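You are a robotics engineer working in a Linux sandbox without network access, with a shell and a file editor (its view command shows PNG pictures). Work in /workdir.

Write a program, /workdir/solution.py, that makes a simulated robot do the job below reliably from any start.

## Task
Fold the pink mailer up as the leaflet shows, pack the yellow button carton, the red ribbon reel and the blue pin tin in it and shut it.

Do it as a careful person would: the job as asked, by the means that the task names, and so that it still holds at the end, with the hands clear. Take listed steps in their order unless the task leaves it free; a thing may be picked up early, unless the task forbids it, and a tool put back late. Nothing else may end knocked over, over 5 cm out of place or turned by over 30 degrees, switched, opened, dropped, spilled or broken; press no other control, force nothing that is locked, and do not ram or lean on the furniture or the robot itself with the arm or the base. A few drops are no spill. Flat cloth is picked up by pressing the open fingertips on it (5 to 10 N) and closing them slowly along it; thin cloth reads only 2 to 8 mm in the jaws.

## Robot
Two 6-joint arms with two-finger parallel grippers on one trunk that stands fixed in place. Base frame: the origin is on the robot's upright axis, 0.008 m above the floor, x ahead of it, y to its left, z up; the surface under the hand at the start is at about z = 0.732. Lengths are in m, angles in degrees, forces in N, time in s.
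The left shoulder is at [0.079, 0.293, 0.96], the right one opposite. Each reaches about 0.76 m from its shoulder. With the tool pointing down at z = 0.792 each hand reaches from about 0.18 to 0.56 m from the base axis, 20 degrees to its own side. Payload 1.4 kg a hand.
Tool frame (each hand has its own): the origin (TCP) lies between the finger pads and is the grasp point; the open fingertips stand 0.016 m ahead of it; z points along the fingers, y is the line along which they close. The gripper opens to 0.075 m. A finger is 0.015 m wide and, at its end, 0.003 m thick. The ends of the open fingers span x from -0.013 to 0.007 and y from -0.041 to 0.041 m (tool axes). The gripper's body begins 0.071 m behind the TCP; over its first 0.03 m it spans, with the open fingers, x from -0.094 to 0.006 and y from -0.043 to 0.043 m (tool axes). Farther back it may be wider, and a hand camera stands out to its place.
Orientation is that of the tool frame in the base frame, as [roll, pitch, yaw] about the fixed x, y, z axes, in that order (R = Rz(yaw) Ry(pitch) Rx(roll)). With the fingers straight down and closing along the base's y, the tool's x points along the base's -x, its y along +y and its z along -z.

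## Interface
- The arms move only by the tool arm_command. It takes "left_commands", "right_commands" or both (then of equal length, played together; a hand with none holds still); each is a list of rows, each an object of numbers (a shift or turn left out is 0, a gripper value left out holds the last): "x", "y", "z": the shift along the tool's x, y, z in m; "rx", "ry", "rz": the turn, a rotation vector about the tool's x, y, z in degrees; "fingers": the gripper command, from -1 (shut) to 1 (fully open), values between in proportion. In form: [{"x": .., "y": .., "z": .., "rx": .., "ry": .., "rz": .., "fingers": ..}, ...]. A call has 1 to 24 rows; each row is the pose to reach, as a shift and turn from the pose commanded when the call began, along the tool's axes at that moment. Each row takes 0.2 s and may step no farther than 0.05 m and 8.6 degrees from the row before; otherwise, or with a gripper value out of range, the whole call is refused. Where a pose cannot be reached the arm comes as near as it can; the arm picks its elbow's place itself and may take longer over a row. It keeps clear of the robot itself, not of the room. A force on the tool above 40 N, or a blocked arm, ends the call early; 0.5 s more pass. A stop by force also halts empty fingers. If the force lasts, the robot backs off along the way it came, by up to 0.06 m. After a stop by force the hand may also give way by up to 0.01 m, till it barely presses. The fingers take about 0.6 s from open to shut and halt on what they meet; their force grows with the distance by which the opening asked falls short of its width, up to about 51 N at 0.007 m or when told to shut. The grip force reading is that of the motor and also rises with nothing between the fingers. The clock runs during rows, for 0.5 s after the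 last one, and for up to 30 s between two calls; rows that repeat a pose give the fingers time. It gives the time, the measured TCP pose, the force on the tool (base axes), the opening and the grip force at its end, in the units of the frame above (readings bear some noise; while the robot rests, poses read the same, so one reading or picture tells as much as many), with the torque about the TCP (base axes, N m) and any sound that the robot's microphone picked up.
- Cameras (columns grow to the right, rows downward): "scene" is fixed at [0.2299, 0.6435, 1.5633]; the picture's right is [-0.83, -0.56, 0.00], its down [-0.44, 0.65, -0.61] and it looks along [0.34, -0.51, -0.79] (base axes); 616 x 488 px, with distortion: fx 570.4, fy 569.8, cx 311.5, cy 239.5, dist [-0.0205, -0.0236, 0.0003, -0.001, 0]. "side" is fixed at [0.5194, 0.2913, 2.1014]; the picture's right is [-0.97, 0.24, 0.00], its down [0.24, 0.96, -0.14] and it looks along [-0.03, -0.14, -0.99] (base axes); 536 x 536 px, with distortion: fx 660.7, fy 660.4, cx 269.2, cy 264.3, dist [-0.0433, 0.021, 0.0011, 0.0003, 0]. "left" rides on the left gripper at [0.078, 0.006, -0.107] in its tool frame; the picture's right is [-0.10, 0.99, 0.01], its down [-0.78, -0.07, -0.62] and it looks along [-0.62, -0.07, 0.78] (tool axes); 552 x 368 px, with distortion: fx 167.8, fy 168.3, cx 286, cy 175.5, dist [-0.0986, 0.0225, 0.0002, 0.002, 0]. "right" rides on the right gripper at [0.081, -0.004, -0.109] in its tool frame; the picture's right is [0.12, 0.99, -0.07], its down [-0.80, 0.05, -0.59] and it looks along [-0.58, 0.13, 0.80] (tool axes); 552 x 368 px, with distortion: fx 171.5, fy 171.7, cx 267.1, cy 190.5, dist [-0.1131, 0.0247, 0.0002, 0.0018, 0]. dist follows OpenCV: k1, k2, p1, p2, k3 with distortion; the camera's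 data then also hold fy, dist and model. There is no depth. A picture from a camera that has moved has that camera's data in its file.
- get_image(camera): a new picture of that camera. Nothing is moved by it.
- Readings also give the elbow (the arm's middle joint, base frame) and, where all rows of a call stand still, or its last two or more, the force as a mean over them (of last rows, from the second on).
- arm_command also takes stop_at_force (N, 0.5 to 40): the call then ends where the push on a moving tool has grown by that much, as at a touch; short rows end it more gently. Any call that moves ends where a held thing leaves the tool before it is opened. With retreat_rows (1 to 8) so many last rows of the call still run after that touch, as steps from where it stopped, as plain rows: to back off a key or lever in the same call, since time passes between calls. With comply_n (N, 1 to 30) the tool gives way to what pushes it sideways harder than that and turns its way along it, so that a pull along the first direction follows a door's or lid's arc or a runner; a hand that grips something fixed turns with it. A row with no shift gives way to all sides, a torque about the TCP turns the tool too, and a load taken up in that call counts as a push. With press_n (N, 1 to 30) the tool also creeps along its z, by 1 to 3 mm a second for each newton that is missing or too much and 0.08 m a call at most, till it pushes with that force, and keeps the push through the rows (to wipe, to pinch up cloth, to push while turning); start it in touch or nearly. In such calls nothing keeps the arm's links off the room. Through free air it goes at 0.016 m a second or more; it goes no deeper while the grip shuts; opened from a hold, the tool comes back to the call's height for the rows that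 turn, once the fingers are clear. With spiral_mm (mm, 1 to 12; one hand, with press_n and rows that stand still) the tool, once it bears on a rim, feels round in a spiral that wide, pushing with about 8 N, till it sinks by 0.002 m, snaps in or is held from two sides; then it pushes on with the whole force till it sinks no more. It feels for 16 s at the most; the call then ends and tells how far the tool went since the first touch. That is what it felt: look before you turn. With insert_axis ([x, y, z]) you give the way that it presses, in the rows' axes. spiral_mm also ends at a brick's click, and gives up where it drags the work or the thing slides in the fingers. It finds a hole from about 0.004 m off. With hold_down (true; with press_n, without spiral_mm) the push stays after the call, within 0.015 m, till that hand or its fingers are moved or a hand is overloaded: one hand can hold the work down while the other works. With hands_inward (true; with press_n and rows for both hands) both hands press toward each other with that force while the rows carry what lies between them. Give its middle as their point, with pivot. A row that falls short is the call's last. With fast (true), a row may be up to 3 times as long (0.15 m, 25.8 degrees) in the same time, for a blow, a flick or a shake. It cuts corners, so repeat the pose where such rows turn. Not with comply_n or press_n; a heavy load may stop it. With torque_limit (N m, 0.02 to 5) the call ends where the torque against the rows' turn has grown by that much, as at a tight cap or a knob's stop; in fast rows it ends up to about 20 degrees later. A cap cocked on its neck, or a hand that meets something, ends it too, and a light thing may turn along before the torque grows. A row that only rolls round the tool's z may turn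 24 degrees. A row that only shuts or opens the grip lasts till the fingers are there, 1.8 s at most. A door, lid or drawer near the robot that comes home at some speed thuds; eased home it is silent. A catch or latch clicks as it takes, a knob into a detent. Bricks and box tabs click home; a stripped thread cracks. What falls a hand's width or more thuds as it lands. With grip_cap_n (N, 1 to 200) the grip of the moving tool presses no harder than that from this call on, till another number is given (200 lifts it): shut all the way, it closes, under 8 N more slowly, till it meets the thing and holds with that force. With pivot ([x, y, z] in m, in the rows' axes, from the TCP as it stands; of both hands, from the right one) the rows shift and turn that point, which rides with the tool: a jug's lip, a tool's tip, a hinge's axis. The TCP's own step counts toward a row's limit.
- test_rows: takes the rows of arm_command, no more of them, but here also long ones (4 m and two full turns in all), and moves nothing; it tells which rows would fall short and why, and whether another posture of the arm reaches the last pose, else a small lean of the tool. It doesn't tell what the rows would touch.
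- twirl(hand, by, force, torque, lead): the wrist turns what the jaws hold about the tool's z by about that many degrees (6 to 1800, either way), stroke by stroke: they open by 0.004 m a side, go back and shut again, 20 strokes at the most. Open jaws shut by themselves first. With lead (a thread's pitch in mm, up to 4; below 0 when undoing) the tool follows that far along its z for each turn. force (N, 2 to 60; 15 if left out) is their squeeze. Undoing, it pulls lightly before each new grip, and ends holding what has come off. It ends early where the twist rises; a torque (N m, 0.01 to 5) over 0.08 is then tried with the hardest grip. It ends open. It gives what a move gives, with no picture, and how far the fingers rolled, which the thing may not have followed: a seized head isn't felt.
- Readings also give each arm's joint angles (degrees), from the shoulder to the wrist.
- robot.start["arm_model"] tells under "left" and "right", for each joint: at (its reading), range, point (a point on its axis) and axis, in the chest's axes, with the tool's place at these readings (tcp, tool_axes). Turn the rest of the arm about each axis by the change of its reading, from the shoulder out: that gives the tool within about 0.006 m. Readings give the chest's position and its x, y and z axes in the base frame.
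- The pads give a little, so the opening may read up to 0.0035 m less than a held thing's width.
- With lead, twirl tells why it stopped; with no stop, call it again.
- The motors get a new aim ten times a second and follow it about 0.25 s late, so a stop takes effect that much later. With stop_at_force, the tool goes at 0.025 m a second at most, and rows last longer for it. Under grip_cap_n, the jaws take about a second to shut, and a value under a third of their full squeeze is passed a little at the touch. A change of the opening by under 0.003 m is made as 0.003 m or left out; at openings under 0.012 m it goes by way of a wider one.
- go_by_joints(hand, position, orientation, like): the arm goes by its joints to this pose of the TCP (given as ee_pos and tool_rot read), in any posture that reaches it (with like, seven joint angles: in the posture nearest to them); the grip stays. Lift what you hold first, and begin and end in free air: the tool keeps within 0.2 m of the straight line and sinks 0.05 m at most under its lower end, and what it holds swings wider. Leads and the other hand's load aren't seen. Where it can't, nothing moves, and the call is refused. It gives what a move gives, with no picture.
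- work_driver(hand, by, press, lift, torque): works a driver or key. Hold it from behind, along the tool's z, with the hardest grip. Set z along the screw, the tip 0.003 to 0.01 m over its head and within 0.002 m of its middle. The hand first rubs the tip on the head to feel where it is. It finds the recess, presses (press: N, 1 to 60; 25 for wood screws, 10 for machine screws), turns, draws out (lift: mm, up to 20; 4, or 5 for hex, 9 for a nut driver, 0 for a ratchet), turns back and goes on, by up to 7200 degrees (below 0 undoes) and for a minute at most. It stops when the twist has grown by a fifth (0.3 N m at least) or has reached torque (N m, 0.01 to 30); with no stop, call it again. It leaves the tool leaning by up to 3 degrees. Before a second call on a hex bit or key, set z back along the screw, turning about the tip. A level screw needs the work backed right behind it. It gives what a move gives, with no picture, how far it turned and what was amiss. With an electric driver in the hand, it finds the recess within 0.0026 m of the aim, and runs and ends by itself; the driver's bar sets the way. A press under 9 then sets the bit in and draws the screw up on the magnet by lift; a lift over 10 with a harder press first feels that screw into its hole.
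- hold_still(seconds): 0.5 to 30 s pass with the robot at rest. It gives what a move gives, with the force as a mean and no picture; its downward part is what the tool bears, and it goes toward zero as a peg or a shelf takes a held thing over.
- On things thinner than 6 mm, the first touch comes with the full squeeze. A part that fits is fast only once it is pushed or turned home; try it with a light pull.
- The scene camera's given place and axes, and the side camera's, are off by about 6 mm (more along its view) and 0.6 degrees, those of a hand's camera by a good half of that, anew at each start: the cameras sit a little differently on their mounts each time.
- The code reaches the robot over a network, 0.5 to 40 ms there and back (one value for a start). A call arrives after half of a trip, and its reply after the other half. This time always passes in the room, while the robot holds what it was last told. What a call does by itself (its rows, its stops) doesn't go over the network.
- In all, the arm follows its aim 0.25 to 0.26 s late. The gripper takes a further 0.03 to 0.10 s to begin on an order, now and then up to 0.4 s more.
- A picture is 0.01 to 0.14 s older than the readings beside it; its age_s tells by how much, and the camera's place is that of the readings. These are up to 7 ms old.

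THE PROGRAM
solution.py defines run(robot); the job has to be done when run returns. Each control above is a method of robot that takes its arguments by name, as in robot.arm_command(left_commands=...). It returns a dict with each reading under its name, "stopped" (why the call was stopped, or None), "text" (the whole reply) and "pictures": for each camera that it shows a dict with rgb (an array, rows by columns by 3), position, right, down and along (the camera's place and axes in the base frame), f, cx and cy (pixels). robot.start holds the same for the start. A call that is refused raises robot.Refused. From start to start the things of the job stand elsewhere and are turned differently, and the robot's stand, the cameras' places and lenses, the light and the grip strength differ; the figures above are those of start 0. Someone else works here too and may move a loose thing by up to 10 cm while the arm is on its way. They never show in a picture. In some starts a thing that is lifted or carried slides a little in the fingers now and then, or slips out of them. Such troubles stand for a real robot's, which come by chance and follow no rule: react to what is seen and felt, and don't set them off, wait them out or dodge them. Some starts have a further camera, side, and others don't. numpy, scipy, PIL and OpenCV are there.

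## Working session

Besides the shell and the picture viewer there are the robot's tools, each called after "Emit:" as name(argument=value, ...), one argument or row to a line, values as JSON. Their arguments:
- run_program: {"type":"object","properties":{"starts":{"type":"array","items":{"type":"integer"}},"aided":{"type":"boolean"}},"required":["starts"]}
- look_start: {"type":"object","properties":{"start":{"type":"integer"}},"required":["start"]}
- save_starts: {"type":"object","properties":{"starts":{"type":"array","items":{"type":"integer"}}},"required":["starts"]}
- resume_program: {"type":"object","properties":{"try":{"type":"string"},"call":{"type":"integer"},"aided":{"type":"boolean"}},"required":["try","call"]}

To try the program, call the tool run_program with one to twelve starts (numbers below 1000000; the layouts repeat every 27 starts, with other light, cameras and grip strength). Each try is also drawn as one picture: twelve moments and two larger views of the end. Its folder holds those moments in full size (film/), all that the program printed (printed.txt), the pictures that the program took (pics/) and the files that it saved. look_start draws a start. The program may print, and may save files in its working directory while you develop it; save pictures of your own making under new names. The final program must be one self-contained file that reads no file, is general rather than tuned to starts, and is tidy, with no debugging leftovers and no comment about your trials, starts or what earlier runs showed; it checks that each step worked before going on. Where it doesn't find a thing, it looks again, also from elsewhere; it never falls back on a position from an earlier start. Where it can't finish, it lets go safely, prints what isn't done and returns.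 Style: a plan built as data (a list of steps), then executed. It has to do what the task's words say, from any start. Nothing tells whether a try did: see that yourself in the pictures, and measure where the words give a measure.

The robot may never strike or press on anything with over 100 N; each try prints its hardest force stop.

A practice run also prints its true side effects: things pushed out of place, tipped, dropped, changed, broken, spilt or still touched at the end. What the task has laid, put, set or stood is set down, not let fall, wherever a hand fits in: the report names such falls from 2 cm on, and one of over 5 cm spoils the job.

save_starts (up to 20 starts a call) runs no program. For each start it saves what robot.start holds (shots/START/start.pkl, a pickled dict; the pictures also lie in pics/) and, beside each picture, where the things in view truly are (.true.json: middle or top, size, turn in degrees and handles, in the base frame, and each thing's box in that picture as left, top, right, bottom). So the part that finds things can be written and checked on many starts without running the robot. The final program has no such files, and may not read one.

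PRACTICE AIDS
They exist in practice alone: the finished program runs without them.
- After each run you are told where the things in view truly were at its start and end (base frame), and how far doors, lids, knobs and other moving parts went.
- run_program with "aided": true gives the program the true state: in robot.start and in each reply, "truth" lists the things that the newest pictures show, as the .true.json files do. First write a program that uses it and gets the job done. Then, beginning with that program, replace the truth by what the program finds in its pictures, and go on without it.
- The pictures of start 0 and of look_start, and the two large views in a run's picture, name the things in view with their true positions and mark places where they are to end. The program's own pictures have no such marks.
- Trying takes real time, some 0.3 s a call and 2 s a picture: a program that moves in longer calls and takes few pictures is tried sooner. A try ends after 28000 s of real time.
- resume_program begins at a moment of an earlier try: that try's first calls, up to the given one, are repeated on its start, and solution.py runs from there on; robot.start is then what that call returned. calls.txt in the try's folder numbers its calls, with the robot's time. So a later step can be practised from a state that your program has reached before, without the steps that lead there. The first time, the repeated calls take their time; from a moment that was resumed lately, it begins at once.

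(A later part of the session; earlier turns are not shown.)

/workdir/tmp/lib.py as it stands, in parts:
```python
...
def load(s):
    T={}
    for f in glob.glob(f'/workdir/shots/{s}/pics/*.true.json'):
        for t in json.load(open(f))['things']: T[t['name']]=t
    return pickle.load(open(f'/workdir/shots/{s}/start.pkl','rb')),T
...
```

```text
truly, parts that move: pink mailer front wall turns from 90 (shut) to 0 (open) degrees: 0 at the start, 0 to 142.1 on the way, 89.4 at the end; pink mailer left front ear turns from 90 (shut) to 0 (open) degrees: -0 at the start, -15.9 to 148.1 on the way, 89.5 at the end; pink mailer left outer wall turns from 90 (shut) to 0 (open) degrees: -0 at the start, -0 to 90.4 on the way, 89.6 at the end; pink mailer left wall top turns from 90 (shut) to 0 (open) degrees: 0 at the start, 0 to 93.2 on the way, 92.2 at the end; pink mailer right front ear turns from 90 (shut) to 0 (open) degrees: -0 at the start, -15.9 to 147.3 on the way, 89.5 at the end; pink mailer left inner wall turns from 90 (shut) to 0 (open) degrees: 0 at the start, 0 to 109.6 on the way, 87.2 at the end; pink mailer back wall turns from 90 (shut) to 0 (open) degrees: -0 at the start, -0 to 143.1 on the way, 90.8 at the end; pink mailer right outer wall turns from 90 (shut) to 0 (open) degrees: -0 at the start, -0 to 90.5 on the way, 89.6 at the end
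slide the blank within reach: the blank did not slide all the way
roll the left wall over: the tabs did not click
see that the yellow button carton still lies right: the yellow button carton had to be moved first
The mailer is folded, packed and shut.

start 138: the program ran to its end; ended at 1020 s after 1336 calls; force stops 0; side effects: none; picture: runs/140_start138/film.png
truly, at the start (base frame, m): pink mailer middle [0.313, 0.127, 0.736], turned -67.0 degrees; yellow button carton middle [0.428, -0.195, 0.751], turned 120.0 degrees; pink mailer inside top [0.316, 0.129, 0.737], turned -67.0 degrees; red ribbon reel middle [0.293, -0.126, 0.751], turned -140.0 degrees; blue pin tin middle [0.347, -0.159, 0.751], turned 20.0 degrees; notions board middle [0.359, -0.154, 0.739], turned -115.0 degrees; pink mailer right inner wall middle [0.387, -0.052, 0.736], turned to 0.0 degrees (shut 90.0, open 0.0); pink mailer front wall middle [0.229, 0.092, 0.736], turned to 0.0 degrees (shut 90.0, open 0.0); pink mailer back wall middle [0.396, 0.162, 0.736], turned to -0.0 degrees (shut 90.0, open 0.0); pink mailer right wall top middle [0.374, -0.02, 0.736], turned to 0.0 degrees (shut 90.0, open 0.0); pink mailer right outer wall middle [0.361, 0.012, 0.736], turned to -0.0 degrees (shut 90.0, open 0.0); pink mailer left outer wall middle [0.265, 0.243, 0.736], turned to -0.0 degrees (shut 90.0, open 0.0); pink mailer right front ear middle [0.275, -0.014, 0.736], turned to -0.0 degrees (shut 90.0, open 0.0); pink mailer right back ear middle [0.44, 0.054, 0.736], turned to 0.0 degrees (shut 90.0, open 0.0); pink mailer left front ear middle [0.186, 0.2, 0.736], turned to -0.0 degrees (shut 90.0, open 0.0); pink mailer left back ear middle [0.35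, 0.269, 0.736], turned to 0.0 degrees (shut 90.0, open 0.0)
truly, at the end (base frame, m): pink mailer right wall top middle [0.381, -0.083, 0.799], turned to 93.5 degrees (shut 90.0, open 0.0); pink mailer left wall top middle [0.389, 0.097, 0.799], turned to 91.9 degrees (shut 90.0, open 0.0); notions board middle [0.359, -0.154, 0.739], turned -115.0 degrees; pink mailer right outer wall middle [0.381, -0.086, 0.768], turned to 89.6 degrees (shut 90.0, open 0.0); pink mailer right lid wing middle [0.382, -0.075, 0.773], turned to 89.0 degrees (shut 90.0, open 0.0); pink mailer right inner wall middle [0.381, -0.079, 0.767], turned to 85.9 degrees (shut 90.0, open 0.0); pink mailer left outer wall middle [0.389, 0.101, 0.768], turned to 89.6 degrees (shut 90.0, open 0.0); pink mailer left lid wing middle [0.389, 0.089, 0.773], turned to 89.0 degrees (shut 90.0, open 0.0); pink mailer left inner wall middle [0.389, 0.093, 0.768], turned to 87.5 degrees (shut 90.0, open 0.0); pink mailer lid middle [0.385, 0.007, 0.797], turned to 91.5 degrees (shut 90.0, open 0.0); pink mailer back wall middle [0.443, 0.005, 0.768], turned to 90.8 degrees (shut 90.0, open 0.0); pink mailer tuck flap middle [0.329, 0.01, 0.766], turned to 88.1 degrees (shut 90.0, open 0.0); pink mailer front wall middle [0.325, 0.01, 0.767], turned to 89.4 degrees (shut 90.0, open 0.0); open mailing box middle [0.629, 0.438, 0.796], turned -5.0 degrees; mailer leaflet middle [0.78, 0.072, 0.867], turned -94.0 degrees; small yellow t-shirt middle [0.428, 0.636, 0.769], its own corners (two of the hem, then the upper outer ends) [[0.396, 0.627, 0.747], [0.421, 0.618, 0.74], [0.481, 0.546, 0.74], [0.408, 0.737, 0.74]], the middle of its top edge [0.473, 0.65, 0.74], 21% lying open
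truly, parts that move: pink mailer right inner wall turns from 90 (shut) to 0 (open) degrees: 0 at the start, 0 to 106.7 on the way, 85.9 at the end; pink mailer front wall turns from 90 (shut) to 0 (open) degrees: 0 at the start, 0 to 143 on the way, 89.4 at the end; pink mailer back wall turns from 90 (shut) to 0 (open) degrees: -0 at the start, -0 to 144.3 on the way, 90.8 at the end; pink mailer right wall top turns from 90 (shut) to 0 (open) degrees: 0 at the start, 0 to 98.1 on the way, 93.5 at the end; pink mailer right outer wall turns from 90 (shut) to 0 (open) degrees: -0 at the start, -0 to 90.5 on the way, 89.6 at the end; pink mailer left outer wall turns from 90 (shut) to 0 (open) degrees: -0 at the start, -0 to 90.4 on the way, 89.6 at the end; pink mailer right front ear turns from 90 (shut) to 0 (open) degrees: -0 at the start, -17.8 to 152.1 on the way, 89.5 at the end; pink mailer right back ear turns from 90 (shut) to 0 (open) degrees: 0 at the start, -18.8 to 146.5 on the way, 89.5 at the end
slide the blank within reach: the blank did not slide all the way
The mailer is folded, packed and shut.

start 139: the program ran to its end; ended at 998 s after 1330 calls; force stops 0; side effects: none; picture: runs/140_start139/film.png
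truly, at the start (base frame, m): pink mailer middle [0.41, 0.11, 0.742], turned -96.0 degrees; yellow button carton middle [0.528, -0.243, 0.758], turned 69.0 degrees; pink mailer inside top [0.414, 0.11, 0.744], turned -96.0 degrees; red ribbon reel middle [0.454, -0.218, 0.759], turned 146.0 degrees; blue pin tin middle [0.363, -0.253, 0.759], turned -154.0 degrees; pink mailer right inner wall middle [0.39, -0.083, 0.742], turned to 0.0 degrees (shut 90.0, open 0.0); notions board middle [0.472, -0.235, 0.745], turned -87.0 degrees; pink mailer right front ear middle [0.309, 0.004, 0.742], turned to -0.0 degrees (shut 90.0, open 0.0); pink mailer front wall middle [0.32, 0.12, 0.742], turned to -0.0 degrees (shut 90.0, open 0.0); pink mailer right wall top middle [0.393, -0.049, 0.742], turned to 0.0 degrees (shut 90.0, open 0.0); pink mailer right outer wall middle [0.397, -0.014, 0.742], turned to -0.0 degrees (shut 90.0, open 0.0); pink mailer left front ear middle [0.333, 0.235, 0.742], turned to -0.0 degrees (shut 90.0, open 0.0); pink mailer right back ear middle [0.487, -0.015, 0.742], turned to 0.0 degrees (shut 90.0, open 0.0); pink mailer left outer wall middle [0.423, 0.235, 0.742], turned to -0.0 degrees (shut 90.0, open 0.0); pink mailer back wall middle [0.5, 0.101, 0.742], turned to -0.0 degrees (shut 90.0, open 0.0); pink mailer left wall top middle [0.426, 0.269, 0.742], turned to 0.0 degrees (shut 90.0, open 0.0)
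truly, at the end (base frame, m): pink mailer right wall top middle [0.375, -0.085, 0.805], turned to 92.7 degrees (shut 90.0, open 0.0); pink mailer left wall top middle [0.387, 0.095, 0.805], turned to 92.8 degrees (shut 90.0, open 0.0); pink mailer right outer wall middle [0.375, -0.089, 0.774], turned to 89.6 degrees (shut 90.0, open 0.0); pink mailer right lid wing middle [0.376, -0.078, 0.779], turned to 89.0 degrees (shut 90.0, open 0.0); pink mailer right inner wall middle [0.375, -0.081, 0.774], turned to 86.6 degrees (shut 90.0, open 0.0); pink mailer left outer wall middle [0.387, 0.098, 0.774], turned to 89.6 degrees (shut 90.0, open 0.0); pink mailer left lid wing middle [0.387, 0.087, 0.779], turned to 89.0 degrees (shut 90.0, open 0.0); pink mailer left inner wall middle [0.387, 0.091, 0.774], turned to 86.5 degrees (shut 90.0, open 0.0); notions board middle [0.472, -0.235, 0.745], turned -87.0 degrees; pink mailer lid middle [0.382, 0.005, 0.803], turned to 91.5 degrees (shut 90.0, open 0.0); pink mailer back wall middle [0.439, 0.001, 0.774], turned to 90.8 degrees (shut 90.0, open 0.0); pink mailer tuck flap middle [0.325, 0.009, 0.772], turned to 88.1 degrees (shut 90.0, open 0.0); pink mailer front wall middle [0.322, 0.009, 0.773], turned to 89.4 degrees (shut 90.0, open 0.0); small yellow t-shirt middle [0.501, 0.582, 0.775], its own corners (two of the hem, then the upper outer ends) [[0.47, 0.571, 0.753], [0.495, 0.564, 0.746], [0.559, 0.495, 0.746], [0.475, 0.682, 0.746]], the middle of its top edge [0.545, 0.599, 0.746], 21% lying open; washing tub middle [0.501, 0.583, 0.782], turned -90.0 degrees
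truly, parts that move: pink mailer right inner wall turns from 90 (shut) to 0 (open) degrees: 0 at the start, 0 to 104.6 on the way, 86.6 at the end; pink mailer right front ear turns from 90 (shut) to 0 (open) degrees: -0 at the start, -3.7 to 150.8 on the way, 89.5 at the end; pink mailer front wall turns from 90 (shut) to 0 (open) degrees: -0 at the start, -0 to 136.4 on the way, 89.4 at the end; pink mailer right wall top turns from 90 (shut) to 0 (open) degrees: 0 at the start, 0 to 98 on the way, 92.7 at the end; pink mailer right outer wall turns from 90 (shut) to 0 (open) degrees: -0 at the start, -0 to 90.5 on the way, 89.6 at the end; pink mailer left front ear turns from 90 (shut) to 0 (open) degrees: -0 at the start, -3.7 to 151.7 on the way, 89.5 at the end; pink mailer right back ear turns from 90 (shut) to 0 (open) degrees: 0 at the start, -27.8 to 144 on the way, 89.5 at the end; pink mailer left outer wall turns from 90 (shut) to 0 (open) degrees: -0 at the start, -0 to 90.5 on the way, 89.6 at the end
The mailer is folded, packed and shut.

start 140: the program ran to its end; ended at 1070 s after 1426 calls; force stops 0; side effects: none; picture: runs/140_start140/film.png
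truly, at the start (base frame, m): pink mailer middle [0.387, 0.133, 0.736], turned -100.0 degrees; yellow button carton middle [0.31, -0.183, 0.751], turned -65.0 degrees; pink mailer inside top [0.391, 0.132, 0.737], turned -100.0 degrees; red ribbon reel middle [0.465, -0.143, 0.752], turned 70.0 degrees; blue pin tin middle [0.367, -0.157, 0.75], turned 99.0 degrees; pink mailer front wall middle [0.299, 0.149, 0.736], turned to 0.0 degrees (shut 90.0, open 0.0); pink mailer right front ear middle [0.279, 0.035, 0.736], turned to -0.0 degrees (shut 90.0, open 0.0); pink mailer right outer wall middle [0.365, 0.01, 0.736], turned to -0.0 degrees (shut 90.0, open 0.0); pink mailer right inner wall middle [0.353, -0.058, 0.736], turned to 0.0 degrees (shut 90.0, open 0.0); notions board middle [0.382, -0.157, 0.739], turned 110.0 degrees; pink mailer right wall top middle [0.359, -0.024, 0.736], turned to 0.0 degrees (shut 90.0, open 0.0); pink mailer left front ear middle [0.321, 0.263, 0.736], turned to -0.0 degrees (shut 90.0, open 0.0); pink mailer back wall middle [0.477, 0.117, 0.736], turned to -0.0 degrees (shut 90.0, open 0.0); pink mailer left outer wall middle [0.41, 0.256, 0.736], turned to -0.0 degrees (shut 90.0, open 0.0); pink mailer right back ear middle [0.454, 0.003, 0.736], turned to 0.0 degrees (shut 90.0, open 0.0); pink mailer left wall top middle [0.416, 0.29, 0.736], turned to 0.0 degrees (shut 90.0, open 0.0)
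truly, at the end (base frame, m): pink mailer right wall top middle [0.371, -0.054, 0.799], turned to 92.7 degrees (shut 90.0, open 0.0); notions board middle [0.382, -0.157, 0.739], turned 110.0 degrees; pink mailer left wall top middle [0.386, 0.126, 0.799], turned to 89.4 degrees (shut 90.0, open 0.0); pink mailer right outer wall middle [0.371, -0.057, 0.768], turned to 89.6 degrees (shut 90.0, open 0.0); pink mailer right lid wing middle [0.373, -0.046, 0.773], turned to 89.0 degrees (shut 90.0, open 0.0); pink mailer right inner wall middle [0.372, -0.05, 0.767], turned to 86.7 degrees (shut 90.0, open 0.0); pink mailer left outer wall middle [0.386, 0.129, 0.768], turned to 89.6 degrees (shut 90.0, open 0.0); pink mailer left lid wing middle [0.386, 0.118, 0.773], turned to 89.1 degrees (shut 90.0, open 0.0); pink mailer left inner wall middle [0.385, 0.122, 0.768], turned to 90.0 degrees (shut 90.0, open 0.0); pink mailer lid middle [0.379, 0.036, 0.796], turned to 91.5 degrees (shut 90.0, open 0.0); pink mailer back wall middle [0.437, 0.031, 0.767], turned to 90.8 degrees (shut 90.0, open 0.0); pink mailer tuck flap middle [0.322, 0.04, 0.766], turned to 88.1 degrees (shut 90.0, open 0.0); pink mailer front wall middle [0.319, 0.041, 0.767], turned to 89.4 degrees (shut 90.0, open 0.0); small yellow t-shirt middle [0.443, 0.628, 0.769], its own corners (two of the hem, then the upper outer ends) [[0.41, 0.619, 0.747], [0.435, 0.611, 0.74], [0.495, 0.538, 0.74], [0.422, 0.73, 0.74]], the middle of its top edge [0.488, 0.642, 0.74], 21% lying open; washing tub middle [0.442, 0.63, 0.779], turned -94.0 degrees; open mailing box middle [0.752, 0.46, 0.796], turned 145.0 degrees
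truly, parts that move: pink mailer front wall turns from 90 (shut) to 0 (open) degrees: 0 at the start, 0 to 138.4 on the way, 89.4 at the end; pink mailer right front ear turns from 90 (shut) to 0 (open) degrees: -0 at the start, -7.5 to 146.5 on the way, 89.5 at the end; pink mailer right outer wall turns from 90 (shut) to 0 (open) degrees: -0 at the start, -0 to 90.5 on the way, 89.6 at the end; pink mailer right inner wall turns from 90 (shut) to 0 (open) degrees: 0 at the start, 0 to 108.4 on the way, 86.7 at the end; pink mailer right wall top turns from 90 (shut) to 0 (open) degrees: 0 at the start, 0 to 97.1 on the way, 92.7 at the end; pink mailer left front ear turns from 90 (shut) to 0 (open) degrees: -0 at the start, -7.5 to 149.5 on the way, 89.5 at the end; pink mailer back wall turns from 90 (shut) to 0 (open) degrees: -0 at the start, -0 to 143 on the way, 90.8 at the end; pink mailer left outer wall turns from 90 (shut) to 0 (open) degrees: -0 at the start, -0 to 90.5 on the way, 89.6 at the end
pack the yellow button carton: right hand would fall short: row 18, 19, 20, 21, 22 (row 18: joint 6 at its end (1 is at the shoulder); short by 0.012 m and 163.0 degrees; another posture of the arm reaches the last pose)
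pack the yellow button carton: right hand would fall short: row 18, 19, 20, 21, 22 (row 18: joint 6 at its end (1 is at the shoulder); short by 0.012 m and 163.0 degrees; another posture of the arm reaches the last pose)
The mailer is folded, packed and shut.

start 141: the program ran to its end; ended at 1047 s after 1368 calls; force stops 0; side effects: none; picture: runs/140_start141/film.png
truly, at the start (base frame, m): pink mailer middle [0.451, 0.136, 0.732], turned -73.0 degrees; yellow button carton middle [0.698, -0.179, 0.748], turned 75.0 degrees; pink mailer inside top [0.455, 0.137, 0.734], turned -73.0 degrees; red ribbon reel middle [0.535, -0.164, 0.748], turned 7.0 degrees; blue pin tin middle [0.607, -0.198, 0.747], turned -150.0 degrees; pink mailer front wall middle [0.365, 0.108, 0.732], turned to -0.0 degrees (shut 90.0, open 0.0); pink mailer left front ear middle [0.331, 0.22, 0.732], turned to -0.0 degrees (shut 90.0, open 0.0); pink mailer right front ear middle [0.401, -0.002, 0.732], turned to -0.0 degrees (shut 90.0, open 0.0); pink mailer left outer wall middle [0.413, 0.255, 0.732], turned to -0.0 degrees (shut 90.0, open 0.0); pink mailer left wall top middle [0.403, 0.288, 0.732], turned to 0.0 degrees (shut 90.0, open 0.0); pink mailer right outer wall middle [0.488, 0.016, 0.732], turned to -0.0 degrees (shut 90.0, open 0.0); pink mailer left inner wall middle [0.392, 0.321, 0.732], turned to 0.0 degrees (shut 90.0, open 0.0); pink mailer back wall middle [0.537, 0.163, 0.732], turned to -0.0 degrees (shut 90.0, open 0.0); pink mailer right wall top middle [0.499, -0.017, 0.732], turned to 0.0 degrees (shut 90.0, open 0.0); pink mailer left back ear middle [0.501, 0.273, 0.732], turned to 0.0 degrees (shut 90.0, open 0.0);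 pink mailer right inner wall middle [0.509, -0.05, 0.732], turned to 0.0 degrees (shut 90.0, open 0.0)
truly, at the end (base frame, m): pink mailer right wall top middle [0.414, -0.029, 0.795], turned to 92.7 degrees (shut 90.0, open 0.0); pink mailer left wall top middle [0.41, 0.151, 0.795], turned to 91.5 degrees (shut 90.0, open 0.0); pink mailer right outer wall middle [0.414, -0.033, 0.764], turned to 89.6 degrees (shut 90.0, open 0.0); pink mailer right lid wing middle [0.415, -0.021, 0.77], turned to 89.0 degrees (shut 90.0, open 0.0); pink mailer right inner wall middle [0.414, -0.025, 0.764], turned to 86.7 degrees (shut 90.0, open 0.0); pink mailer left outer wall middle [0.41, 0.154, 0.764], turned to 89.6 degrees (shut 90.0, open 0.0); pink mailer left lid wing middle [0.411, 0.143, 0.77], turned to 89.0 degrees (shut 90.0, open 0.0); pink mailer left inner wall middle [0.41, 0.147, 0.764], turned to 87.8 degrees (shut 90.0, open 0.0); pink mailer lid middle [0.413, 0.061, 0.793], turned to 91.5 degrees (shut 90.0, open 0.0); pink mailer back wall middle [0.471, 0.062, 0.764], turned to 90.8 degrees (shut 90.0, open 0.0); pink mailer tuck flap middle [0.356, 0.06, 0.763], turned to 88.1 degrees (shut 90.0, open 0.0); pink mailer front wall middle [0.353, 0.06, 0.764], turned to 89.4 degrees (shut 90.0, open 0.0); notions board middle [0.61, -0.181, 0.735], turned -84.0 degrees; small yellow t-shirt middle [0.504, 0.625, 0.765], its own corners (two of the hem, then the upper outer ends) [[0.473, 0.611, 0.743], [0.499, 0.606, 0.736], [0.568, 0.543, 0.736], [0.469, 0.722, 0.736]], the middle of its top edge [0.546, 0.645, 0.736], 21% lying open; washing tub middle [0.503, 0.626, 0.772], turned -86.0 degrees
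truly, parts that move: pink mailer front wall turns from 90 (shut) to 0 (open) degrees: -0 at the start, -0 to 135.9 on the way, 89.4 at the end; pink mailer left front ear turns from 90 (shut) to 0 (open) degrees: -0 at the start, -2.9 to 147.4 on the way, 89.5 at the end; pink mailer right front ear turns from 90 (shut) to 0 (open) degrees: -0 at the start, -2.9 to 148.3 on the way, 89.5 at the end; pink mailer left outer wall turns from 90 (shut) to 0 (open) degrees: -0 at the start, -0.1 to 90.4 on the way, 89.6 at the end; pink mailer left wall top turns from 90 (shut) to 0 (open) degrees: 0 at the start, 0 to 97.6 on the way, 91.5 at the end; pink mailer right outer wall turns from 90 (shut) to 0 (open) degrees: -0 at the start, -0 to 90.4 on the way, 89.6 at the end; pink mailer left inner wall turns from 90 (shut) to 0 (open) degrees: 0 at the start, 0 to 109.7 on the way, 87.8 at the end; pink mailer back wall turns from 90 (shut) to 0 (open) degrees: -0 at the start, -0 to 138.9 on the way, 90.8 at the end
pack the yellow button carton: the yellow button carton had to be moved first
The mailer is folded, packed and shut.

start 142: the program ran to its end; ended at 1025 s after 1308 calls; force stops 0; side effects: none; picture: runs/140_start142/film.png
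truly, at the start (base frame, m): pink mailer middle [0.348, 0.094, 0.741], turned -79.0 degrees; yellow button carton middle [0.457, -0.227, 0.757], turned 136.0 degrees; pink mailer inside top [0.352, 0.095, 0.742], turned -79.0 degrees; red ribbon reel middle [0.307, -0.225, 0.758], turned 7.0 degrees; blue pin tin middle [0.376, -0.238, 0.756], turned 52.0 degrees; notions board middle [0.373, -0.232, 0.744], turned -87.0 degrees; pink mailer right inner wall middle [0.385, -0.096, 0.741], turned to 0.0 degrees (shut 90.0, open 0.0); pink mailer front wall middle [0.259, 0.077, 0.741], turned to 0.0 degrees (shut 90.0, open 0.0); pink mailer right front ear middle [0.283, -0.037, 0.741], turned to -0.0 degrees (shut 90.0, open 0.0); pink mailer right wall top middle [0.379, -0.063, 0.741], turned to 0.0 degrees (shut 90.0, open 0.0); pink mailer right outer wall middle [0.372, -0.028, 0.741], turned to -0.0 degrees (shut 90.0, open 0.0); pink mailer left front ear middle [0.237, 0.191, 0.741], turned to -0.0 degrees (shut 90.0, open 0.0); pink mailer back wall middle [0.437, 0.112, 0.741], turned to -0.0 degrees (shut 90.0, open 0.0); pink mailer right back ear middle [0.458, -0.002, 0.741], turned to 0.0 degrees (shut 90.0, open 0.0); pink mailer left outer wall middle [0.323, 0.217, 0.741], turned to -0.0 degrees (shut 90.0, open 0.0); pink mailer left wall top middle [0.316, 0.251, 0.741], turned to 0.0 degrees (shut 90.0, open 0.0)
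truly, at the end (base frame, m): pink mailer right wall top middle [0.363, -0.085, 0.804], turned to 92.3 degrees (shut 90.0, open 0.0); pink mailer left wall top middle [0.372, 0.095, 0.804], turned to 93.0 degrees (shut 90.0, open 0.0); notions board middle [0.373, -0.232, 0.744], turned -87.0 degrees; pink mailer right outer wall middle [0.363, -0.089, 0.773], turned to 89.6 degrees (shut 90.0, open 0.0); pink mailer right lid wing middle [0.364, -0.077, 0.778], turned to 89.0 degrees (shut 90.0, open 0.0); pink mailer right inner wall middle [0.363, -0.081, 0.773], turned to 87.1 degrees (shut 90.0, open 0.0); pink mailer left outer wall middle [0.372, 0.098, 0.773], turned to 89.6 degrees (shut 90.0, open 0.0); pink mailer left lid wing middle [0.372, 0.087, 0.778], turned to 90.4 degrees (shut 90.0, open 0.0); pink mailer left inner wall middle [0.372, 0.091, 0.773], turned to 86.3 degrees (shut 90.0, open 0.0); pink mailer lid middle [0.368, 0.005, 0.802], turned to 91.5 degrees (shut 90.0, open 0.0); pink mailer back wall middle [0.426, 0.002, 0.773], turned to 90.8 degrees (shut 90.0, open 0.0); pink mailer tuck flap middle [0.311, 0.008, 0.771], turned to 88.1 degrees (shut 90.0, open 0.0); pink mailer front wall middle [0.308, 0.008, 0.772], turned to 89.4 degrees (shut 90.0, open 0.0); small yellow t-shirt middle [0.447, 0.563, 0.774], its own corners (two of the hem, then the upper outer ends) [[0.414, 0.555, 0.752], [0.439, 0.545, 0.745], [0.496, 0.471, 0.744], [0.43, 0.665, 0.745]], the middle of its top edge [0.492, 0.575, 0.745], 21% lying open; washing tub middle [0.446, 0.564, 0.78], turned -96.0 degrees; open mailing box middle [0.749, 0.356, 0.801], turned -124.0 degrees
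truly, parts that move: pink mailer right inner wall turns from 90 (shut) to 0 (open) degrees: 0 at the start, 0 to 105.6 on the way, 87.1 at the end; pink mailer front wall turns from 90 (shut) to 0 (open) degrees: 0 at the start, 0 to 141.7 on the way, 89.4 at the end; pink mailer right front ear turns from 90 (shut) to 0 (open) degrees: -0 at the start, -14.3 to 151.6 on the way, 89.5 at the end; pink mailer right wall top turns from 90 (shut) to 0 (open) degrees: 0 at the start, 0 to 98 on the way, 92.3 at the end; pink mailer right outer wall turns from 90 (shut) to 0 (open) degrees: -0 at the start, -0 to 90.5 on the way, 89.6 at the end; pink mailer left front ear turns from 90 (shut) to 0 (open) degrees: -0 at the start, -14.3 to 150.8 on the way, 89.5 at the end; pink mailer back wall turns from 90 (shut) to 0 (open) degrees: -0 at the start, -0 to 144 on the way, 90.8 at the end; pink mailer right back ear turns from 90 (shut) to 0 (open) degrees: 0 at the start, -17.9 to 146.7 on the way, 89.5 at the end
pack the red ribbon reel: the red ribbon reel is not where it belongs
The mailer is folded, packed and shut.

start 143: the program ran to its end; ended at 1042 s after 1424 calls; force stops 0; side effects: none; picture: runs/140_start143/film.png
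truly, at the start (base frame, m): pink mailer middle [0.358, 0.214, 0.735], turned -111.0 degrees; yellow button carton middle [0.476, -0.058, 0.749], turned 56.0 degrees; pink mailer inside top [0.362, 0.212, 0.736], turned -111.0 degrees; red ribbon reel middle [0.314, -0.066, 0.75], turned 148.0 degrees; blue pin tin middle [0.384, -0.085, 0.749], turned 109.0 degrees; notions board middle [0.389, -0.067, 0.737], turned -87.0 degrees; pink mailer right inner wall middle [0.288, 0.033, 0.735], turned to 0.0 degrees (shut 90.0, open 0.0); pink mailer front wall middle [0.274, 0.247, 0.735], turned to 0.0 degrees (shut 90.0, open 0.0); pink mailer right wall top middle [0.3, 0.065, 0.735], turned to 0.0 degrees (shut 90.0, open 0.0); pink mailer right back ear middle [0.399, 0.073, 0.735], turned to 0.0 degrees (shut 90.0, open 0.0); pink mailer left front ear middle [0.317, 0.355, 0.735], turned to -0.0 degrees (shut 90.0, open 0.0); pink mailer right front ear middle [0.233, 0.138, 0.735], turned to -0.0 degrees (shut 90.0, open 0.0); pink mailer left outer wall middle [0.404, 0.33, 0.735], turned to -0.0 degrees (shut 90.0, open 0.0); pink mailer right outer wall middle [0.313, 0.097, 0.735], turned to -0.0 degrees (shut 90.0, open 0.0); pink mailer back wall middle [0.443, 0.181, 0.735], turned to -0.0 degrees (shut 90.0, open 0.0); pink mailer left wall top middle [0.416, 0.363, 0.735], turned to 0.0 degrees (shut 90.0, open 0.0)
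truly, at the end (base frame, m): pink mailer right wall top middle [0.385, 0.002, 0.798], turned to 92.7 degrees (shut 90.0, open 0.0); pink mailer left wall top middle [0.373, 0.182, 0.798], turned to 91.5 degrees (shut 90.0, open 0.0); notions board middle [0.389, -0.067, 0.737], turned -87.0 degrees; pink mailer right outer wall middle [0.385, -0.001, 0.766], turned to 89.6 degrees (shut 90.0, open 0.0); pink mailer right lid wing middle [0.385, 0.01, 0.772], turned to 89.0 degrees (shut 90.0, open 0.0); pink mailer right inner wall middle [0.385, 0.006, 0.766], turned to 86.7 degrees (shut 90.0, open 0.0); pink mailer left outer wall middle [0.372, 0.186, 0.766], turned to 89.6 degrees (shut 90.0, open 0.0); pink mailer left lid wing middle [0.374, 0.174, 0.772], turned to 89.9 degrees (shut 90.0, open 0.0); pink mailer left inner wall middle [0.373, 0.178, 0.767], turned to 87.9 degrees (shut 90.0, open 0.0); pink mailer lid middle [0.379, 0.092, 0.795], turned to 91.5 degrees (shut 90.0, open 0.0); pink mailer back wall middle [0.437, 0.096, 0.766], turned to 90.8 degrees (shut 90.0, open 0.0); pink mailer tuck flap middle [0.323, 0.088, 0.765], turned to 88.1 degrees (shut 90.0, open 0.0); pink mailer front wall middle [0.319, 0.088, 0.766], turned to 89.4 degrees (shut 90.0, open 0.0); open mailing box middle [0.622, 0.531, 0.795], turned 10.0 degrees; mailer leaflet middle [0.77, 0.18, 0.866], turned -92.0 degrees; small yellow t-shirt middle [0.374, 0.718, 0.768], its own corners (two of the hem, then the upper outer ends) [[0.342, 0.707, 0.746], [0.368, 0.7, 0.739], [0.432, 0.632, 0.738], [0.347, 0.818, 0.739]], the middle of its top edge [0.418, 0.735, 0.739], 21% lying open
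truly, parts that move: pink mailer right inner wall turns from 90 (shut) to 0 (open) degrees: 0 at the start, 0 to 110.4 on the way, 86.7 at the end; pink mailer front wall turns from 90 (shut) to 0 (open) degrees: 0 at the start, 0 to 139.2 on the way, 89.4 at the end; pink mailer right wall top turns from 90 (shut) to 0 (open) degrees: 0 at the start, 0 to 94 on the way, 92.7 at the end; pink mailer right back ear turns from 90 (shut) to 0 (open) degrees: 0 at the start, -9.2 to 143.7 on the way, 89.5 at the end; pink mailer left front ear turns from 90 (shut) to 0 (open) degrees: -0 at the start, -9 to 145.6 on the way, 89.5 at the end; pink mailer right front ear turns from 90 (shut) to 0 (open) degrees: -0 at the start, -9 to 148.5 on the way, 89.5 at the end; pink mailer left outer wall turns from 90 (shut) to 0 (open) degrees: -0 at the start, -0 to 90.4 on the way, 89.6 at the end; pink mailer right outer wall turns from 90 (shut) to 0 (open) degrees: -0 at the start, -0 to 90.4 on the way, 89.6 at the end
slide the blank within reach: the blank did not slide all the way
lift the front wall off the table: the front crease stands at 4 degrees
pack the yellow button carton: the yellow button carton is not where it belongs
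The mailer is folded, packed and shut.

start 144: the program ran to its end; ended at 1029 s after 1336 calls; force stops 0; side effects: none; picture: runs/140_start144/film.png
truly, at the start (base frame, m): pink mailer middle [0.43, 0.134, 0.738], turned -87.0 degrees; yellow button carton middle [0.417, -0.137, 0.754], turned 156.0 degrees; pink mailer inside top [0.434, 0.135, 0.74], turned -87.0 degrees; red ribbon reel middle [0.561, -0.152, 0.754], turned 147.0 degrees; blue pin tin middle [0.483, -0.174, 0.754], turned 76.0 degrees; pink mailer front wall middle [0.34, 0.13, 0.738], turned to 0.0 degrees (shut 90.0, open 0.0); pink mailer left front ear middle [0.335, 0.246, 0.738], turned to -0.0 degrees (shut 90.0, open 0.0); pink mailer left outer wall middle [0.423, 0.259, 0.738], turned to -0.0 degrees (shut 90.0, open 0.0); pink mailer left wall top middle [0.421, 0.294, 0.738], turned to 0.0 degrees (shut 90.0, open 0.0); pink mailer right front ear middle [0.347, 0.014, 0.738], turned to -0.0 degrees (shut 90.0, open 0.0); pink mailer back wall middle [0.52, 0.139, 0.738], turned to -0.0 degrees (shut 90.0, open 0.0); pink mailer left inner wall middle [0.42, 0.328, 0.738], turned to 0.0 degrees (shut 90.0, open 0.0); pink mailer right outer wall middle [0.436, 0.009, 0.738], turned to -0.0 degrees (shut 90.0, open 0.0); pink mailer left back ear middle [0.513, 0.255, 0.738], turned to 0.0 degrees (shut 90.0, open 0.0); pink mailer right wall top middle [0.438, -0.025, 0.738], turned to 0.0 degrees (shut 90.0, open 0.0); pink mailer right back ear middle [0.525, 0.023, 0.738], turned to 0.0 degrees (shut 90.0, open 0.0)
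truly, at the end (base frame, m): pink mailer right wall top middle [0.361, -0.072, 0.801], turned to 92.7 degrees (shut 90.0, open 0.0); pink mailer left wall top middle [0.37, 0.109, 0.801], turned to 92.7 degrees (shut 90.0, open 0.0); pink mailer right outer wall middle [0.361, -0.075, 0.77], turned to 89.6 degrees (shut 90.0, open 0.0); pink mailer right lid wing middle [0.362, -0.064, 0.776], turned to 89.0 degrees (shut 90.0, open 0.0); pink mailer right inner wall middle [0.361, -0.068, 0.77], turned to 86.7 degrees (shut 90.0, open 0.0); pink mailer left outer wall middle [0.37, 0.112, 0.77], turned to 89.6 degrees (shut 90.0, open 0.0); pink mailer left lid wing middle [0.37, 0.101, 0.776], turned to 89.0 degrees (shut 90.0, open 0.0); pink mailer left inner wall middle [0.369, 0.105, 0.77], turned to 86.6 degrees (shut 90.0, open 0.0); notions board middle [0.489, -0.158, 0.741], turned 82.0 degrees; pink mailer lid middle [0.366, 0.018, 0.799], turned to 91.5 degrees (shut 90.0, open 0.0); pink mailer back wall middle [0.424, 0.016, 0.77], turned to 90.8 degrees (shut 90.0, open 0.0); pink mailer tuck flap middle [0.309, 0.021, 0.769], turned to 88.1 degrees (shut 90.0, open 0.0); pink mailer front wall middle [0.306, 0.021, 0.77], turned to 89.4 degrees (shut 90.0, open 0.0); small yellow t-shirt middle [0.483, 0.644, 0.771], its own corners (two of the hem, then the upper outer ends) [[0.45, 0.636, 0.749], [0.475, 0.627, 0.742], [0.533, 0.553, 0.742], [0.465, 0.746, 0.742]], the middle of its top edge [0.528, 0.657, 0.742], 21% lying open; washing tub middle [0.482, 0.646, 0.777], turned -96.0 degrees
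truly, parts that move: pink mailer front wall turns from 90 (shut) to 0 (open) degrees: 0 at the start, 0 to 140.4 on the way, 89.4 at the end; pink mailer left front ear turns from 90 (shut) to 0 (open) degrees: -0 at the start, -11.6 to 147.8 on the way, 89.5 at the end; pink mailer left outer wall turns from 90 (shut) to 0 (open) degrees: -0 at the start, -0 to 90.4 on the way, 89.6 at the end; pink mailer left wall top turns from 90 (shut) to 0 (open) degrees: 0 at the start, 0 to 98.2 on the way, 92.7 at the end; pink mailer right front ear turns from 90 (shut) to 0 (open) degrees: -0 at the start, -11.6 to 152.6 on the way, 89.5 at the end; pink mailer back wall turns from 90 (shut) to 0 (open) degrees: -0 at the start, -0 to 143.8 on the way, 90.8 at the end; pink mailer left inner wall turns from 90 (shut) to 0 (open) degrees: 0 at the start, 0 to 109.9 on the way, 86.6 at the end; pink mailer right outer wall turns from 90 (shut) to 0 (open) degrees: -0 at the start, -0 to 90.5 on the way, 89.6 at the end
lift the front wall off the table: the front crease stands at 5 degrees
The mailer is folded, packed and shut.

start 145: the program ran to its end; ended at 976 s after 1298 calls; force stops 0; side effects: none; picture: runs/140_start145/film.png
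truly, at the start (base frame, m): pink mailer middle [0.402, 0.138, 0.749], turned -104.0 degrees; yellow button carton middle [0.51, -0.096, 0.764], turned 128.0 degrees; pink mailer inside top [0.406, 0.137, 0.75], turned -104.0 degrees; red ribbon reel middle [0.338, -0.173, 0.764], turned 88.0 degrees; blue pin tin middle [0.409, -0.143, 0.764], turned 123.0 degrees; pink mailer right front ear middle [0.288, 0.047, 0.749], turned to -0.0 degrees (shut 90.0, open 0.0); pink mailer front wall middle [0.314, 0.16, 0.749], turned to 0.0 degrees (shut 90.0, open 0.0); pink mailer right outer wall middle [0.372, 0.017, 0.749], turned to -0.0 degrees (shut 90.0, open 0.0); pink mailer right wall top middle [0.364, -0.017, 0.749], turned to 0.0 degrees (shut 90.0, open 0.0); pink mailer right inner wall middle [0.355, -0.05, 0.749], turned to 0.0 degrees (shut 90.0, open 0.0); notions board middle [0.421, -0.147, 0.752], turned -62.0 degrees; pink mailer right back ear middle [0.461, 0.004, 0.749], turned to 0.0 degrees (shut 90.0, open 0.0); pink mailer back wall middle [0.49, 0.116, 0.749], turned to -0.0 degrees (shut 90.0, open 0.0); pink mailer left front ear middle [0.343, 0.272, 0.749], turned to -0.0 degrees (shut 90.0, open 0.0); pink mailer left outer wall middle [0.432, 0.259, 0.749], turned to -0.0 degrees (shut 90.0, open 0.0); pink mailer left wall top middle [0.441, 0.293, 0.749], turned to 0.0 degrees (shut 90.0, open 0.0)
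truly, at the end (base frame, m): pink mailer right wall top middle [0.374, -0.047, 0.811], turned to 92.7 degrees (shut 90.0, open 0.0); pink mailer left wall top middle [0.373, 0.133, 0.811], turned to 93.1 degrees (shut 90.0, open 0.0); notions board middle [0.421, -0.147, 0.752], turned -62.0 degrees; pink mailer right outer wall middle [0.374, -0.05, 0.78], turned to 89.6 degrees (shut 90.0, open 0.0); pink mailer right lid wing middle [0.375, -0.039, 0.786], turned to 89.0 degrees (shut 90.0, open 0.0); pink mailer right inner wall middle [0.374, -0.043, 0.78], turned to 86.7 degrees (shut 90.0, open 0.0); pink mailer left outer wall middle [0.373, 0.137, 0.78], turned to 89.6 degrees (shut 90.0, open 0.0); pink mailer left lid wing middle [0.374, 0.124, 0.786], turned to 91.4 degrees (shut 90.0, open 0.0); pink mailer left inner wall middle [0.373, 0.129, 0.78], turned to 86.2 degrees (shut 90.0, open 0.0); pink mailer lid middle [0.374, 0.043, 0.809], turned to 91.5 degrees (shut 90.0, open 0.0); pink mailer back wall middle [0.432, 0.044, 0.78], turned to 90.8 degrees (shut 90.0, open 0.0); pink mailer tuck flap middle [0.317, 0.043, 0.779], turned to 88.1 degrees (shut 90.0, open 0.0); pink mailer front wall middle [0.314, 0.043, 0.78], turned to 89.4 degrees (shut 90.0, open 0.0); open mailing box middle [0.65, 0.548, 0.809], turned -137.0 degrees; small yellow t-shirt middle [0.381, 0.651, 0.782], its own corners (two of the hem, then the upper outer ends) [[0.35, 0.637, 0.76], [0.376, 0.633, 0.753], [0.446, 0.57, 0.752], [0.345, 0.749, 0.753]], the middle of its top edge [0.423, 0.672, 0.753], 21% lying open; washing tub middle [0.38, 0.653, 0.792], turned -85.0 degrees
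truly, parts that move: pink mailer right front ear turns from 90 (shut) to 0 (open) degrees: -0 at the start, -5.6 to 149.3 on the way, 89.5 at the end; pink mailer front wall turns from 90 (shut) to 0 (open) degrees: 0 at the start, 0 to 137.5 on the way, 89.4 at the end; pink mailer right outer wall turns from 90 (shut) to 0 (open) degrees: -0 at the start, -0 to 90.4 on the way, 89.6 at the end; pink mailer right wall top turns from 90 (shut) to 0 (open) degrees: 0 at the start, 0 to 94 on the way, 92.7 at the end; pink mailer right inner wall turns from 90 (shut) to 0 (open) degrees: 0 at the start, 0 to 110.5 on the way, 86.7 at the end; pink mailer right back ear turns from 90 (shut) to 0 (open) degrees: 0 at the start, -11.8 to 147.6 on the way, 89.5 at the end; pink mailer back wall turns from 90 (shut) to 0 (open) degrees: -0 at the start, -0 to 141.7 on the way, 90.8 at the end; pink mailer left front ear turns from 90 (shut) to 0 (open) degrees: -0 at the start, -5.6 to 148.6 on the way, 89.5 at the end
The mailer is folded, packed and shut.

start 146: the program ran to its end; ended at 1075 s after 1493 calls; force stops 0; side effects: none; picture: runs/140_start146/film.png
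truly, at the start (base frame, m): pink mailer middle [0.331, 0.151, 0.733], turned -91.0 degrees; yellow button carton middle [0.486, -0.178, 0.748], turned -176.0 degrees; pink mailer inside top [0.335, 0.151, 0.735], turned -91.0 degrees; red ribbon reel middle [0.299, -0.206, 0.749], turned 64.0 degrees; blue pin tin middle [0.389, -0.201, 0.748], turned -76.0 degrees; pink mailer right outer wall middle [0.329, 0.026, 0.733], turned to -0.0 degrees (shut 90.0, open 0.0); pink mailer right front ear middle [0.24, 0.036, 0.733], turned to -0.0 degrees (shut 90.0, open 0.0); pink mailer right wall top middle [0.329, -0.008, 0.733], turned to 0.0 degrees (shut 90.0, open 0.0); pink mailer front wall middle [0.24, 0.152, 0.733], turned to 0.0 degrees (shut 90.0, open 0.0); pink mailer right back ear middle [0.419, 0.034, 0.733], turned to 0.0 degrees (shut 90.0, open 0.0); pink mailer right inner wall middle [0.329, -0.043, 0.733], turned to 0.0 degrees (shut 90.0, open 0.0); pink mailer back wall middle [0.421, 0.151, 0.733], turned to -0.0 degrees (shut 90.0, open 0.0); notions board middle [0.39, -0.192, 0.736], turned -91.0 degrees; pink mailer left outer wall middle [0.332, 0.276, 0.733], turned to -0.0 degrees (shut 90.0, open 0.0); pink mailer left front ear middle [0.243, 0.268, 0.733], turned to -0.0 degrees (shut 90.0, open 0.0); pink mailer right lid wing middle [0.51, 0.044, 0.733], turned to 0.0 degrees (shut 90.0, open 0.0)
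truly, at the end (base frame, m): pink mailer right wall top middle [0.375, -0.073, 0.796], turned to 92.7 degrees (shut 90.0, open 0.0); pink mailer left wall top middle [0.375, 0.108, 0.796], turned to 93.3 degrees (shut 90.0, open 0.0); notions board middle [0.39, -0.188, 0.736], turned -90.0 degrees; pink mailer right outer wall middle [0.375, -0.076, 0.765], turned to 89.6 degrees (shut 90.0, open 0.0); pink mailer right lid wing middle [0.376, -0.065, 0.77], turned to 89.0 degrees (shut 90.0, open 0.0); pink mailer right inner wall middle [0.375, -0.069, 0.765], turned to 86.6 degrees (shut 90.0, open 0.0); pink mailer left outer wall middle [0.375, 0.111, 0.765], turned to 89.6 degrees (shut 90.0, open 0.0); pink mailer left lid wing middle [0.376, 0.1, 0.77], turned to 89.0 degrees (shut 90.0, open 0.0); pink mailer left inner wall middle [0.375, 0.104, 0.765], turned to 86.1 degrees (shut 90.0, open 0.0); pink mailer lid middle [0.376, 0.018, 0.794], turned to 91.5 degrees (shut 90.0, open 0.0); pink mailer back wall middle [0.433, 0.018, 0.765], turned to 90.8 degrees (shut 90.0, open 0.0); pink mailer tuck flap middle [0.319, 0.018, 0.763], turned to 88.1 degrees (shut 90.0, open 0.0); pink mailer front wall middle [0.316, 0.018, 0.764], turned to 89.4 degrees (shut 90.0, open 0.0); mailer leaflet middle [0.772, 0.076, 0.864], turned -89.0 degrees; small yellow t-shirt middle [0.419, 0.638, 0.766], its own corners (two of the hem, then the upper outer ends) [[0.386, 0.63, 0.744], [0.411, 0.621, 0.737], [0.47, 0.548, 0.737], [0.4, 0.74, 0.737]], the middle of its top edge [0.464, 0.652, 0.737], 21% lying open; washing tub middle [0.418, 0.64, 0.775], turned -95.0 degrees
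truly, parts that move: pink mailer right outer wall turns from 90 (shut) to 0 (open) degrees: -0 at the start, -0 to 90.5 on the way, 89.6 at the end; pink mailer right front ear turns from 90 (shut) to 0 (open) degrees: -0 at the start, -10.2 to 150.1 on the way, 89.5 at the end; pink mailer right wall top turns from 90 (shut) to 0 (open) degrees: 0 at the start, 0 to 98.3 on the way, 92.7 at the end; pink mailer front wall turns from 90 (shut) to 0 (open) degrees: 0 at the start, 0 to 139.8 on the way, 89.4 at the end; pink mailer right back ear turns from 90 (shut) to 0 (open) degrees: 0 at the start, -18.9 to 150.2 on the way, 89.5 at the end; pink mailer right inner wall turns from 90 (shut) to 0 (open) degrees: 0 at the start, 0 to 104.5 on the way, 86.6 at the end; pink mailer back wall turns from 90 (shut) to 0 (open) degrees: -0 at the start, -0 to 144.3 on the way, 90.8 at the end; pink mailer left outer wall turns from 90 (shut) to 0 (open) degrees: -0 at the start, -0 to 90.5 on the way, 89.6 at the end
fold the right lid wing in: the right wing crease stands at 61 degrees
fold the right lid wing in: the right wing crease stands at 75 degrees
fold the right lid wing in: the right wing crease stands at 75 degrees
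The mailer is folded, packed and shut.
```

```bash
cd /workdir; ls runs/140_start135 runs/140_start135/film; ls runs/140_start135/pics | grep png | wc -l; ls runs/140_start135/pics | grep png | sort -n | tail -8; cat tmp/fin.py
```

```text
runs/140_start135:
calls.txt
film
film.png
pics
printed.txt
solution.py

runs/140_start135/film:
00_0s.png
01_117s.png
02_282s.png
03_428s.png
04_564s.png
05_625s.png
06_718s.png
07_782s.png
08_839s.png
09_900s.png
10_931s.png
11_993s.png
329
1278_scene.png
1279_right.png
1280_left.png
1281_side.png
1316_scene.png
1317_right.png
1318_left.png
1319_side.png
import sys; sys.path[:0]=['/workdir/src']
from hooks import *
for r in sys.argv[1:]:
    for f in sorted(glob.glob(f'/workdir/runs/{r}*/looks.pkl')):
        d=list(pickles(f))[-1]
        if d['true']: print(f.split('/')[-2],d['n'],' '.join(f'{short(k)}={v:.0f}' for k,v in d['true'].folds.items()))
```

View /workdir/runs/140_start146/film.png

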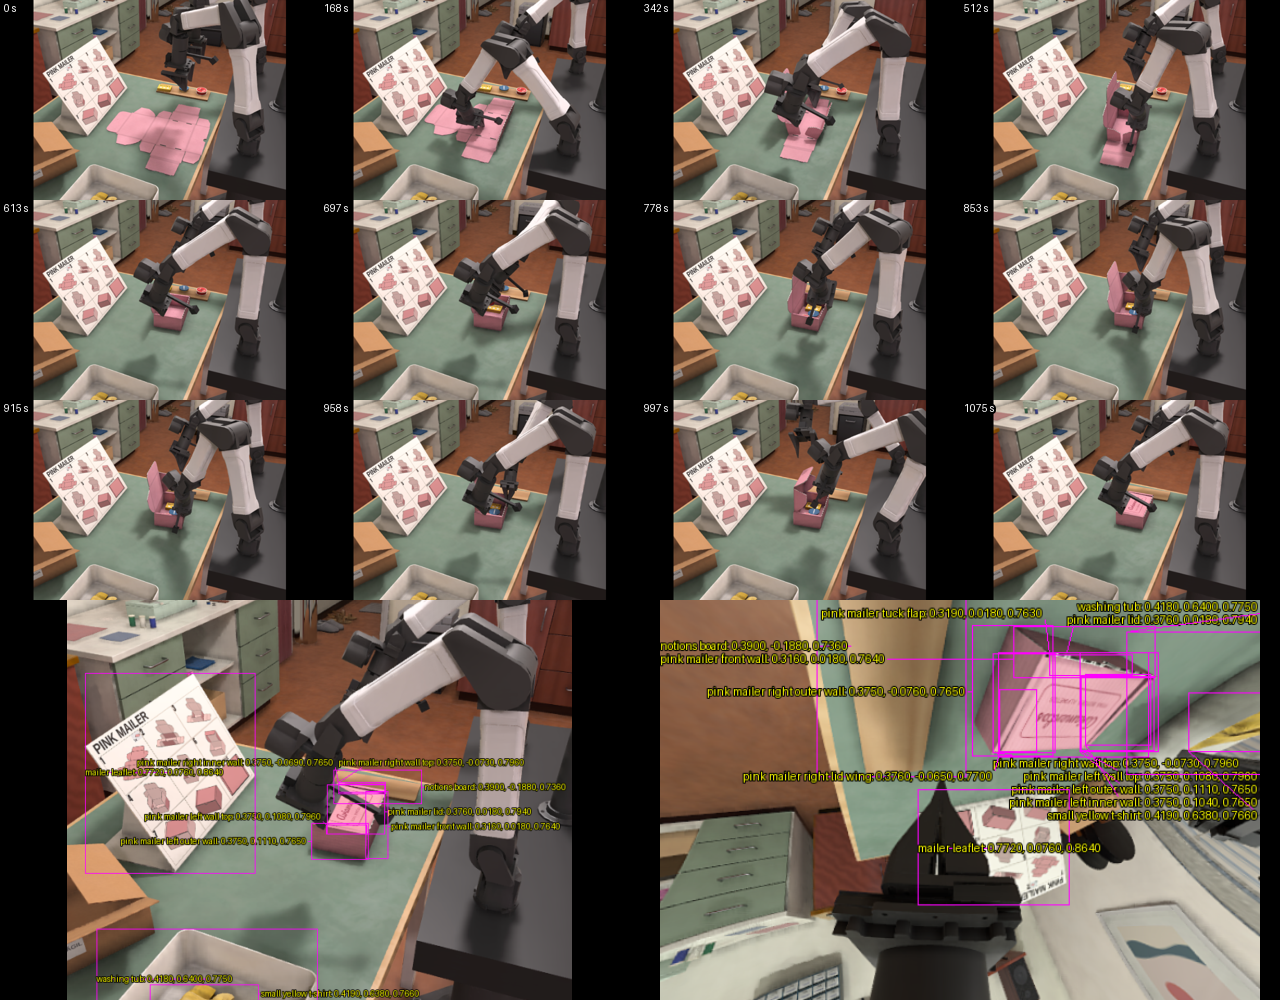

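```bash
cd /workdir; cat > tmp/endmont.py <<'EOF'
import sys,glob,json,cv2,numpy as np
def crop(f,p,half):
    j=json.load(open(f[:-4]+'.json')); j=j.get('camera',j) if isinstance(j.get('camera'),dict) else j
    im=cv2.imread(f); d=np.array(p)-j['position']; z=d@j['along']; x=j['f']*(d@j['right'])/z+j['cx']; y=j['f']*(d@j['down'])/z+j['cy']; r=int(j['f']*half/z)
    return cv2.resize(cv2.getRectSubPix(im,(2*r,2*r),(x,y)),(200,200),interpolation=cv2.INTER_CUBIC)
def score(f):
    im=np.log(cv2.imread(f).astype(float)+8); r=im[...,2]-im[...,1]; b=im[...,0]-im[...,1]; return r,b
P={135:(.368,.06),136:(.373,.036),137:(.386,.077),138:(.385,.007),139:(.382,.005),140:(.379,.036),141:(.413,.061),142:(.368,.005),143:(.379,.092),144:(.366,.018),145:(.374,.043),146:(.376,.018)}
T=[]
for s,p in P.items():
    F=lambda c:sorted(glob.glob(f'runs/140_start{s}/pics/*_{c}.png'),key=lambda f:int(f.split('/')[-1].split('_')[0]))
    a=crop(F('left')[-6],(*p,.77),.12); b=crop(F('right')[-6],(*p,.77),.12); c=crop(F('right')[-1],(*p,.78),.14)
    t=np.vstack([a,b,c]); cv2.putText(t,str(s),(4,18),0,.6,(0,255,255),2); T.append(t)
cv2.imwrite('tmp/end140.png',np.vstack([np.hstack(T[:6]),np.hstack(T[6:])]))
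EOF
python3 tmp/endmont.py; for s in 135 137 142 143 146; do tail -n 3 runs/140_start$s/printed.txt | cut -c1-200; done; grep -il "thud\|slid\|left the tool" runs/140_start*/calls.txt; head -c 400 runs/140_start135/calls.txt
```

```text
The mailer is folded, packed and shut.
roll the left wall over: the tabs did not click
see that the yellow button carton still lies right: the yellow button carton had to be moved first
The mailer is folded, packed and shut.
pack the red ribbon reel: the red ribbon reel is not where it belongs
The mailer is folded, packed and shut.
lift the front wall off the table: the front crease stands at 4 degrees
pack the yellow button carton: the yellow button carton is not where it belongs
The mailer is folded, packed and shut.
fold the right lid wing in: the right wing crease stands at 75 degrees
fold the right lid wing in: the right wing crease stands at 75 degrees
The mailer is folded, packed and shut.
1 0.1 s get_image
2 0.1 s get_image
3 0.1 s get_image
4 0.2 s get_image
5 2.5 s test_rows
6 4.2 s arm_command
7 4.2 s test_rows
8 6.3 s arm_command
9 6.4 s test_rows
10 8.1 s arm_command
11 8.1 s get_image
12 8.3 s test_rows
13 10.4 s arm_command
14 10.4 s get_image
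15 10.6 s test_rows
16 12.7 s arm_command
17 12.7 s get_image
18 12.9 s test_rows
19 15.0 s arm_command
20 15.1 s get_image
21 15.2 s
```

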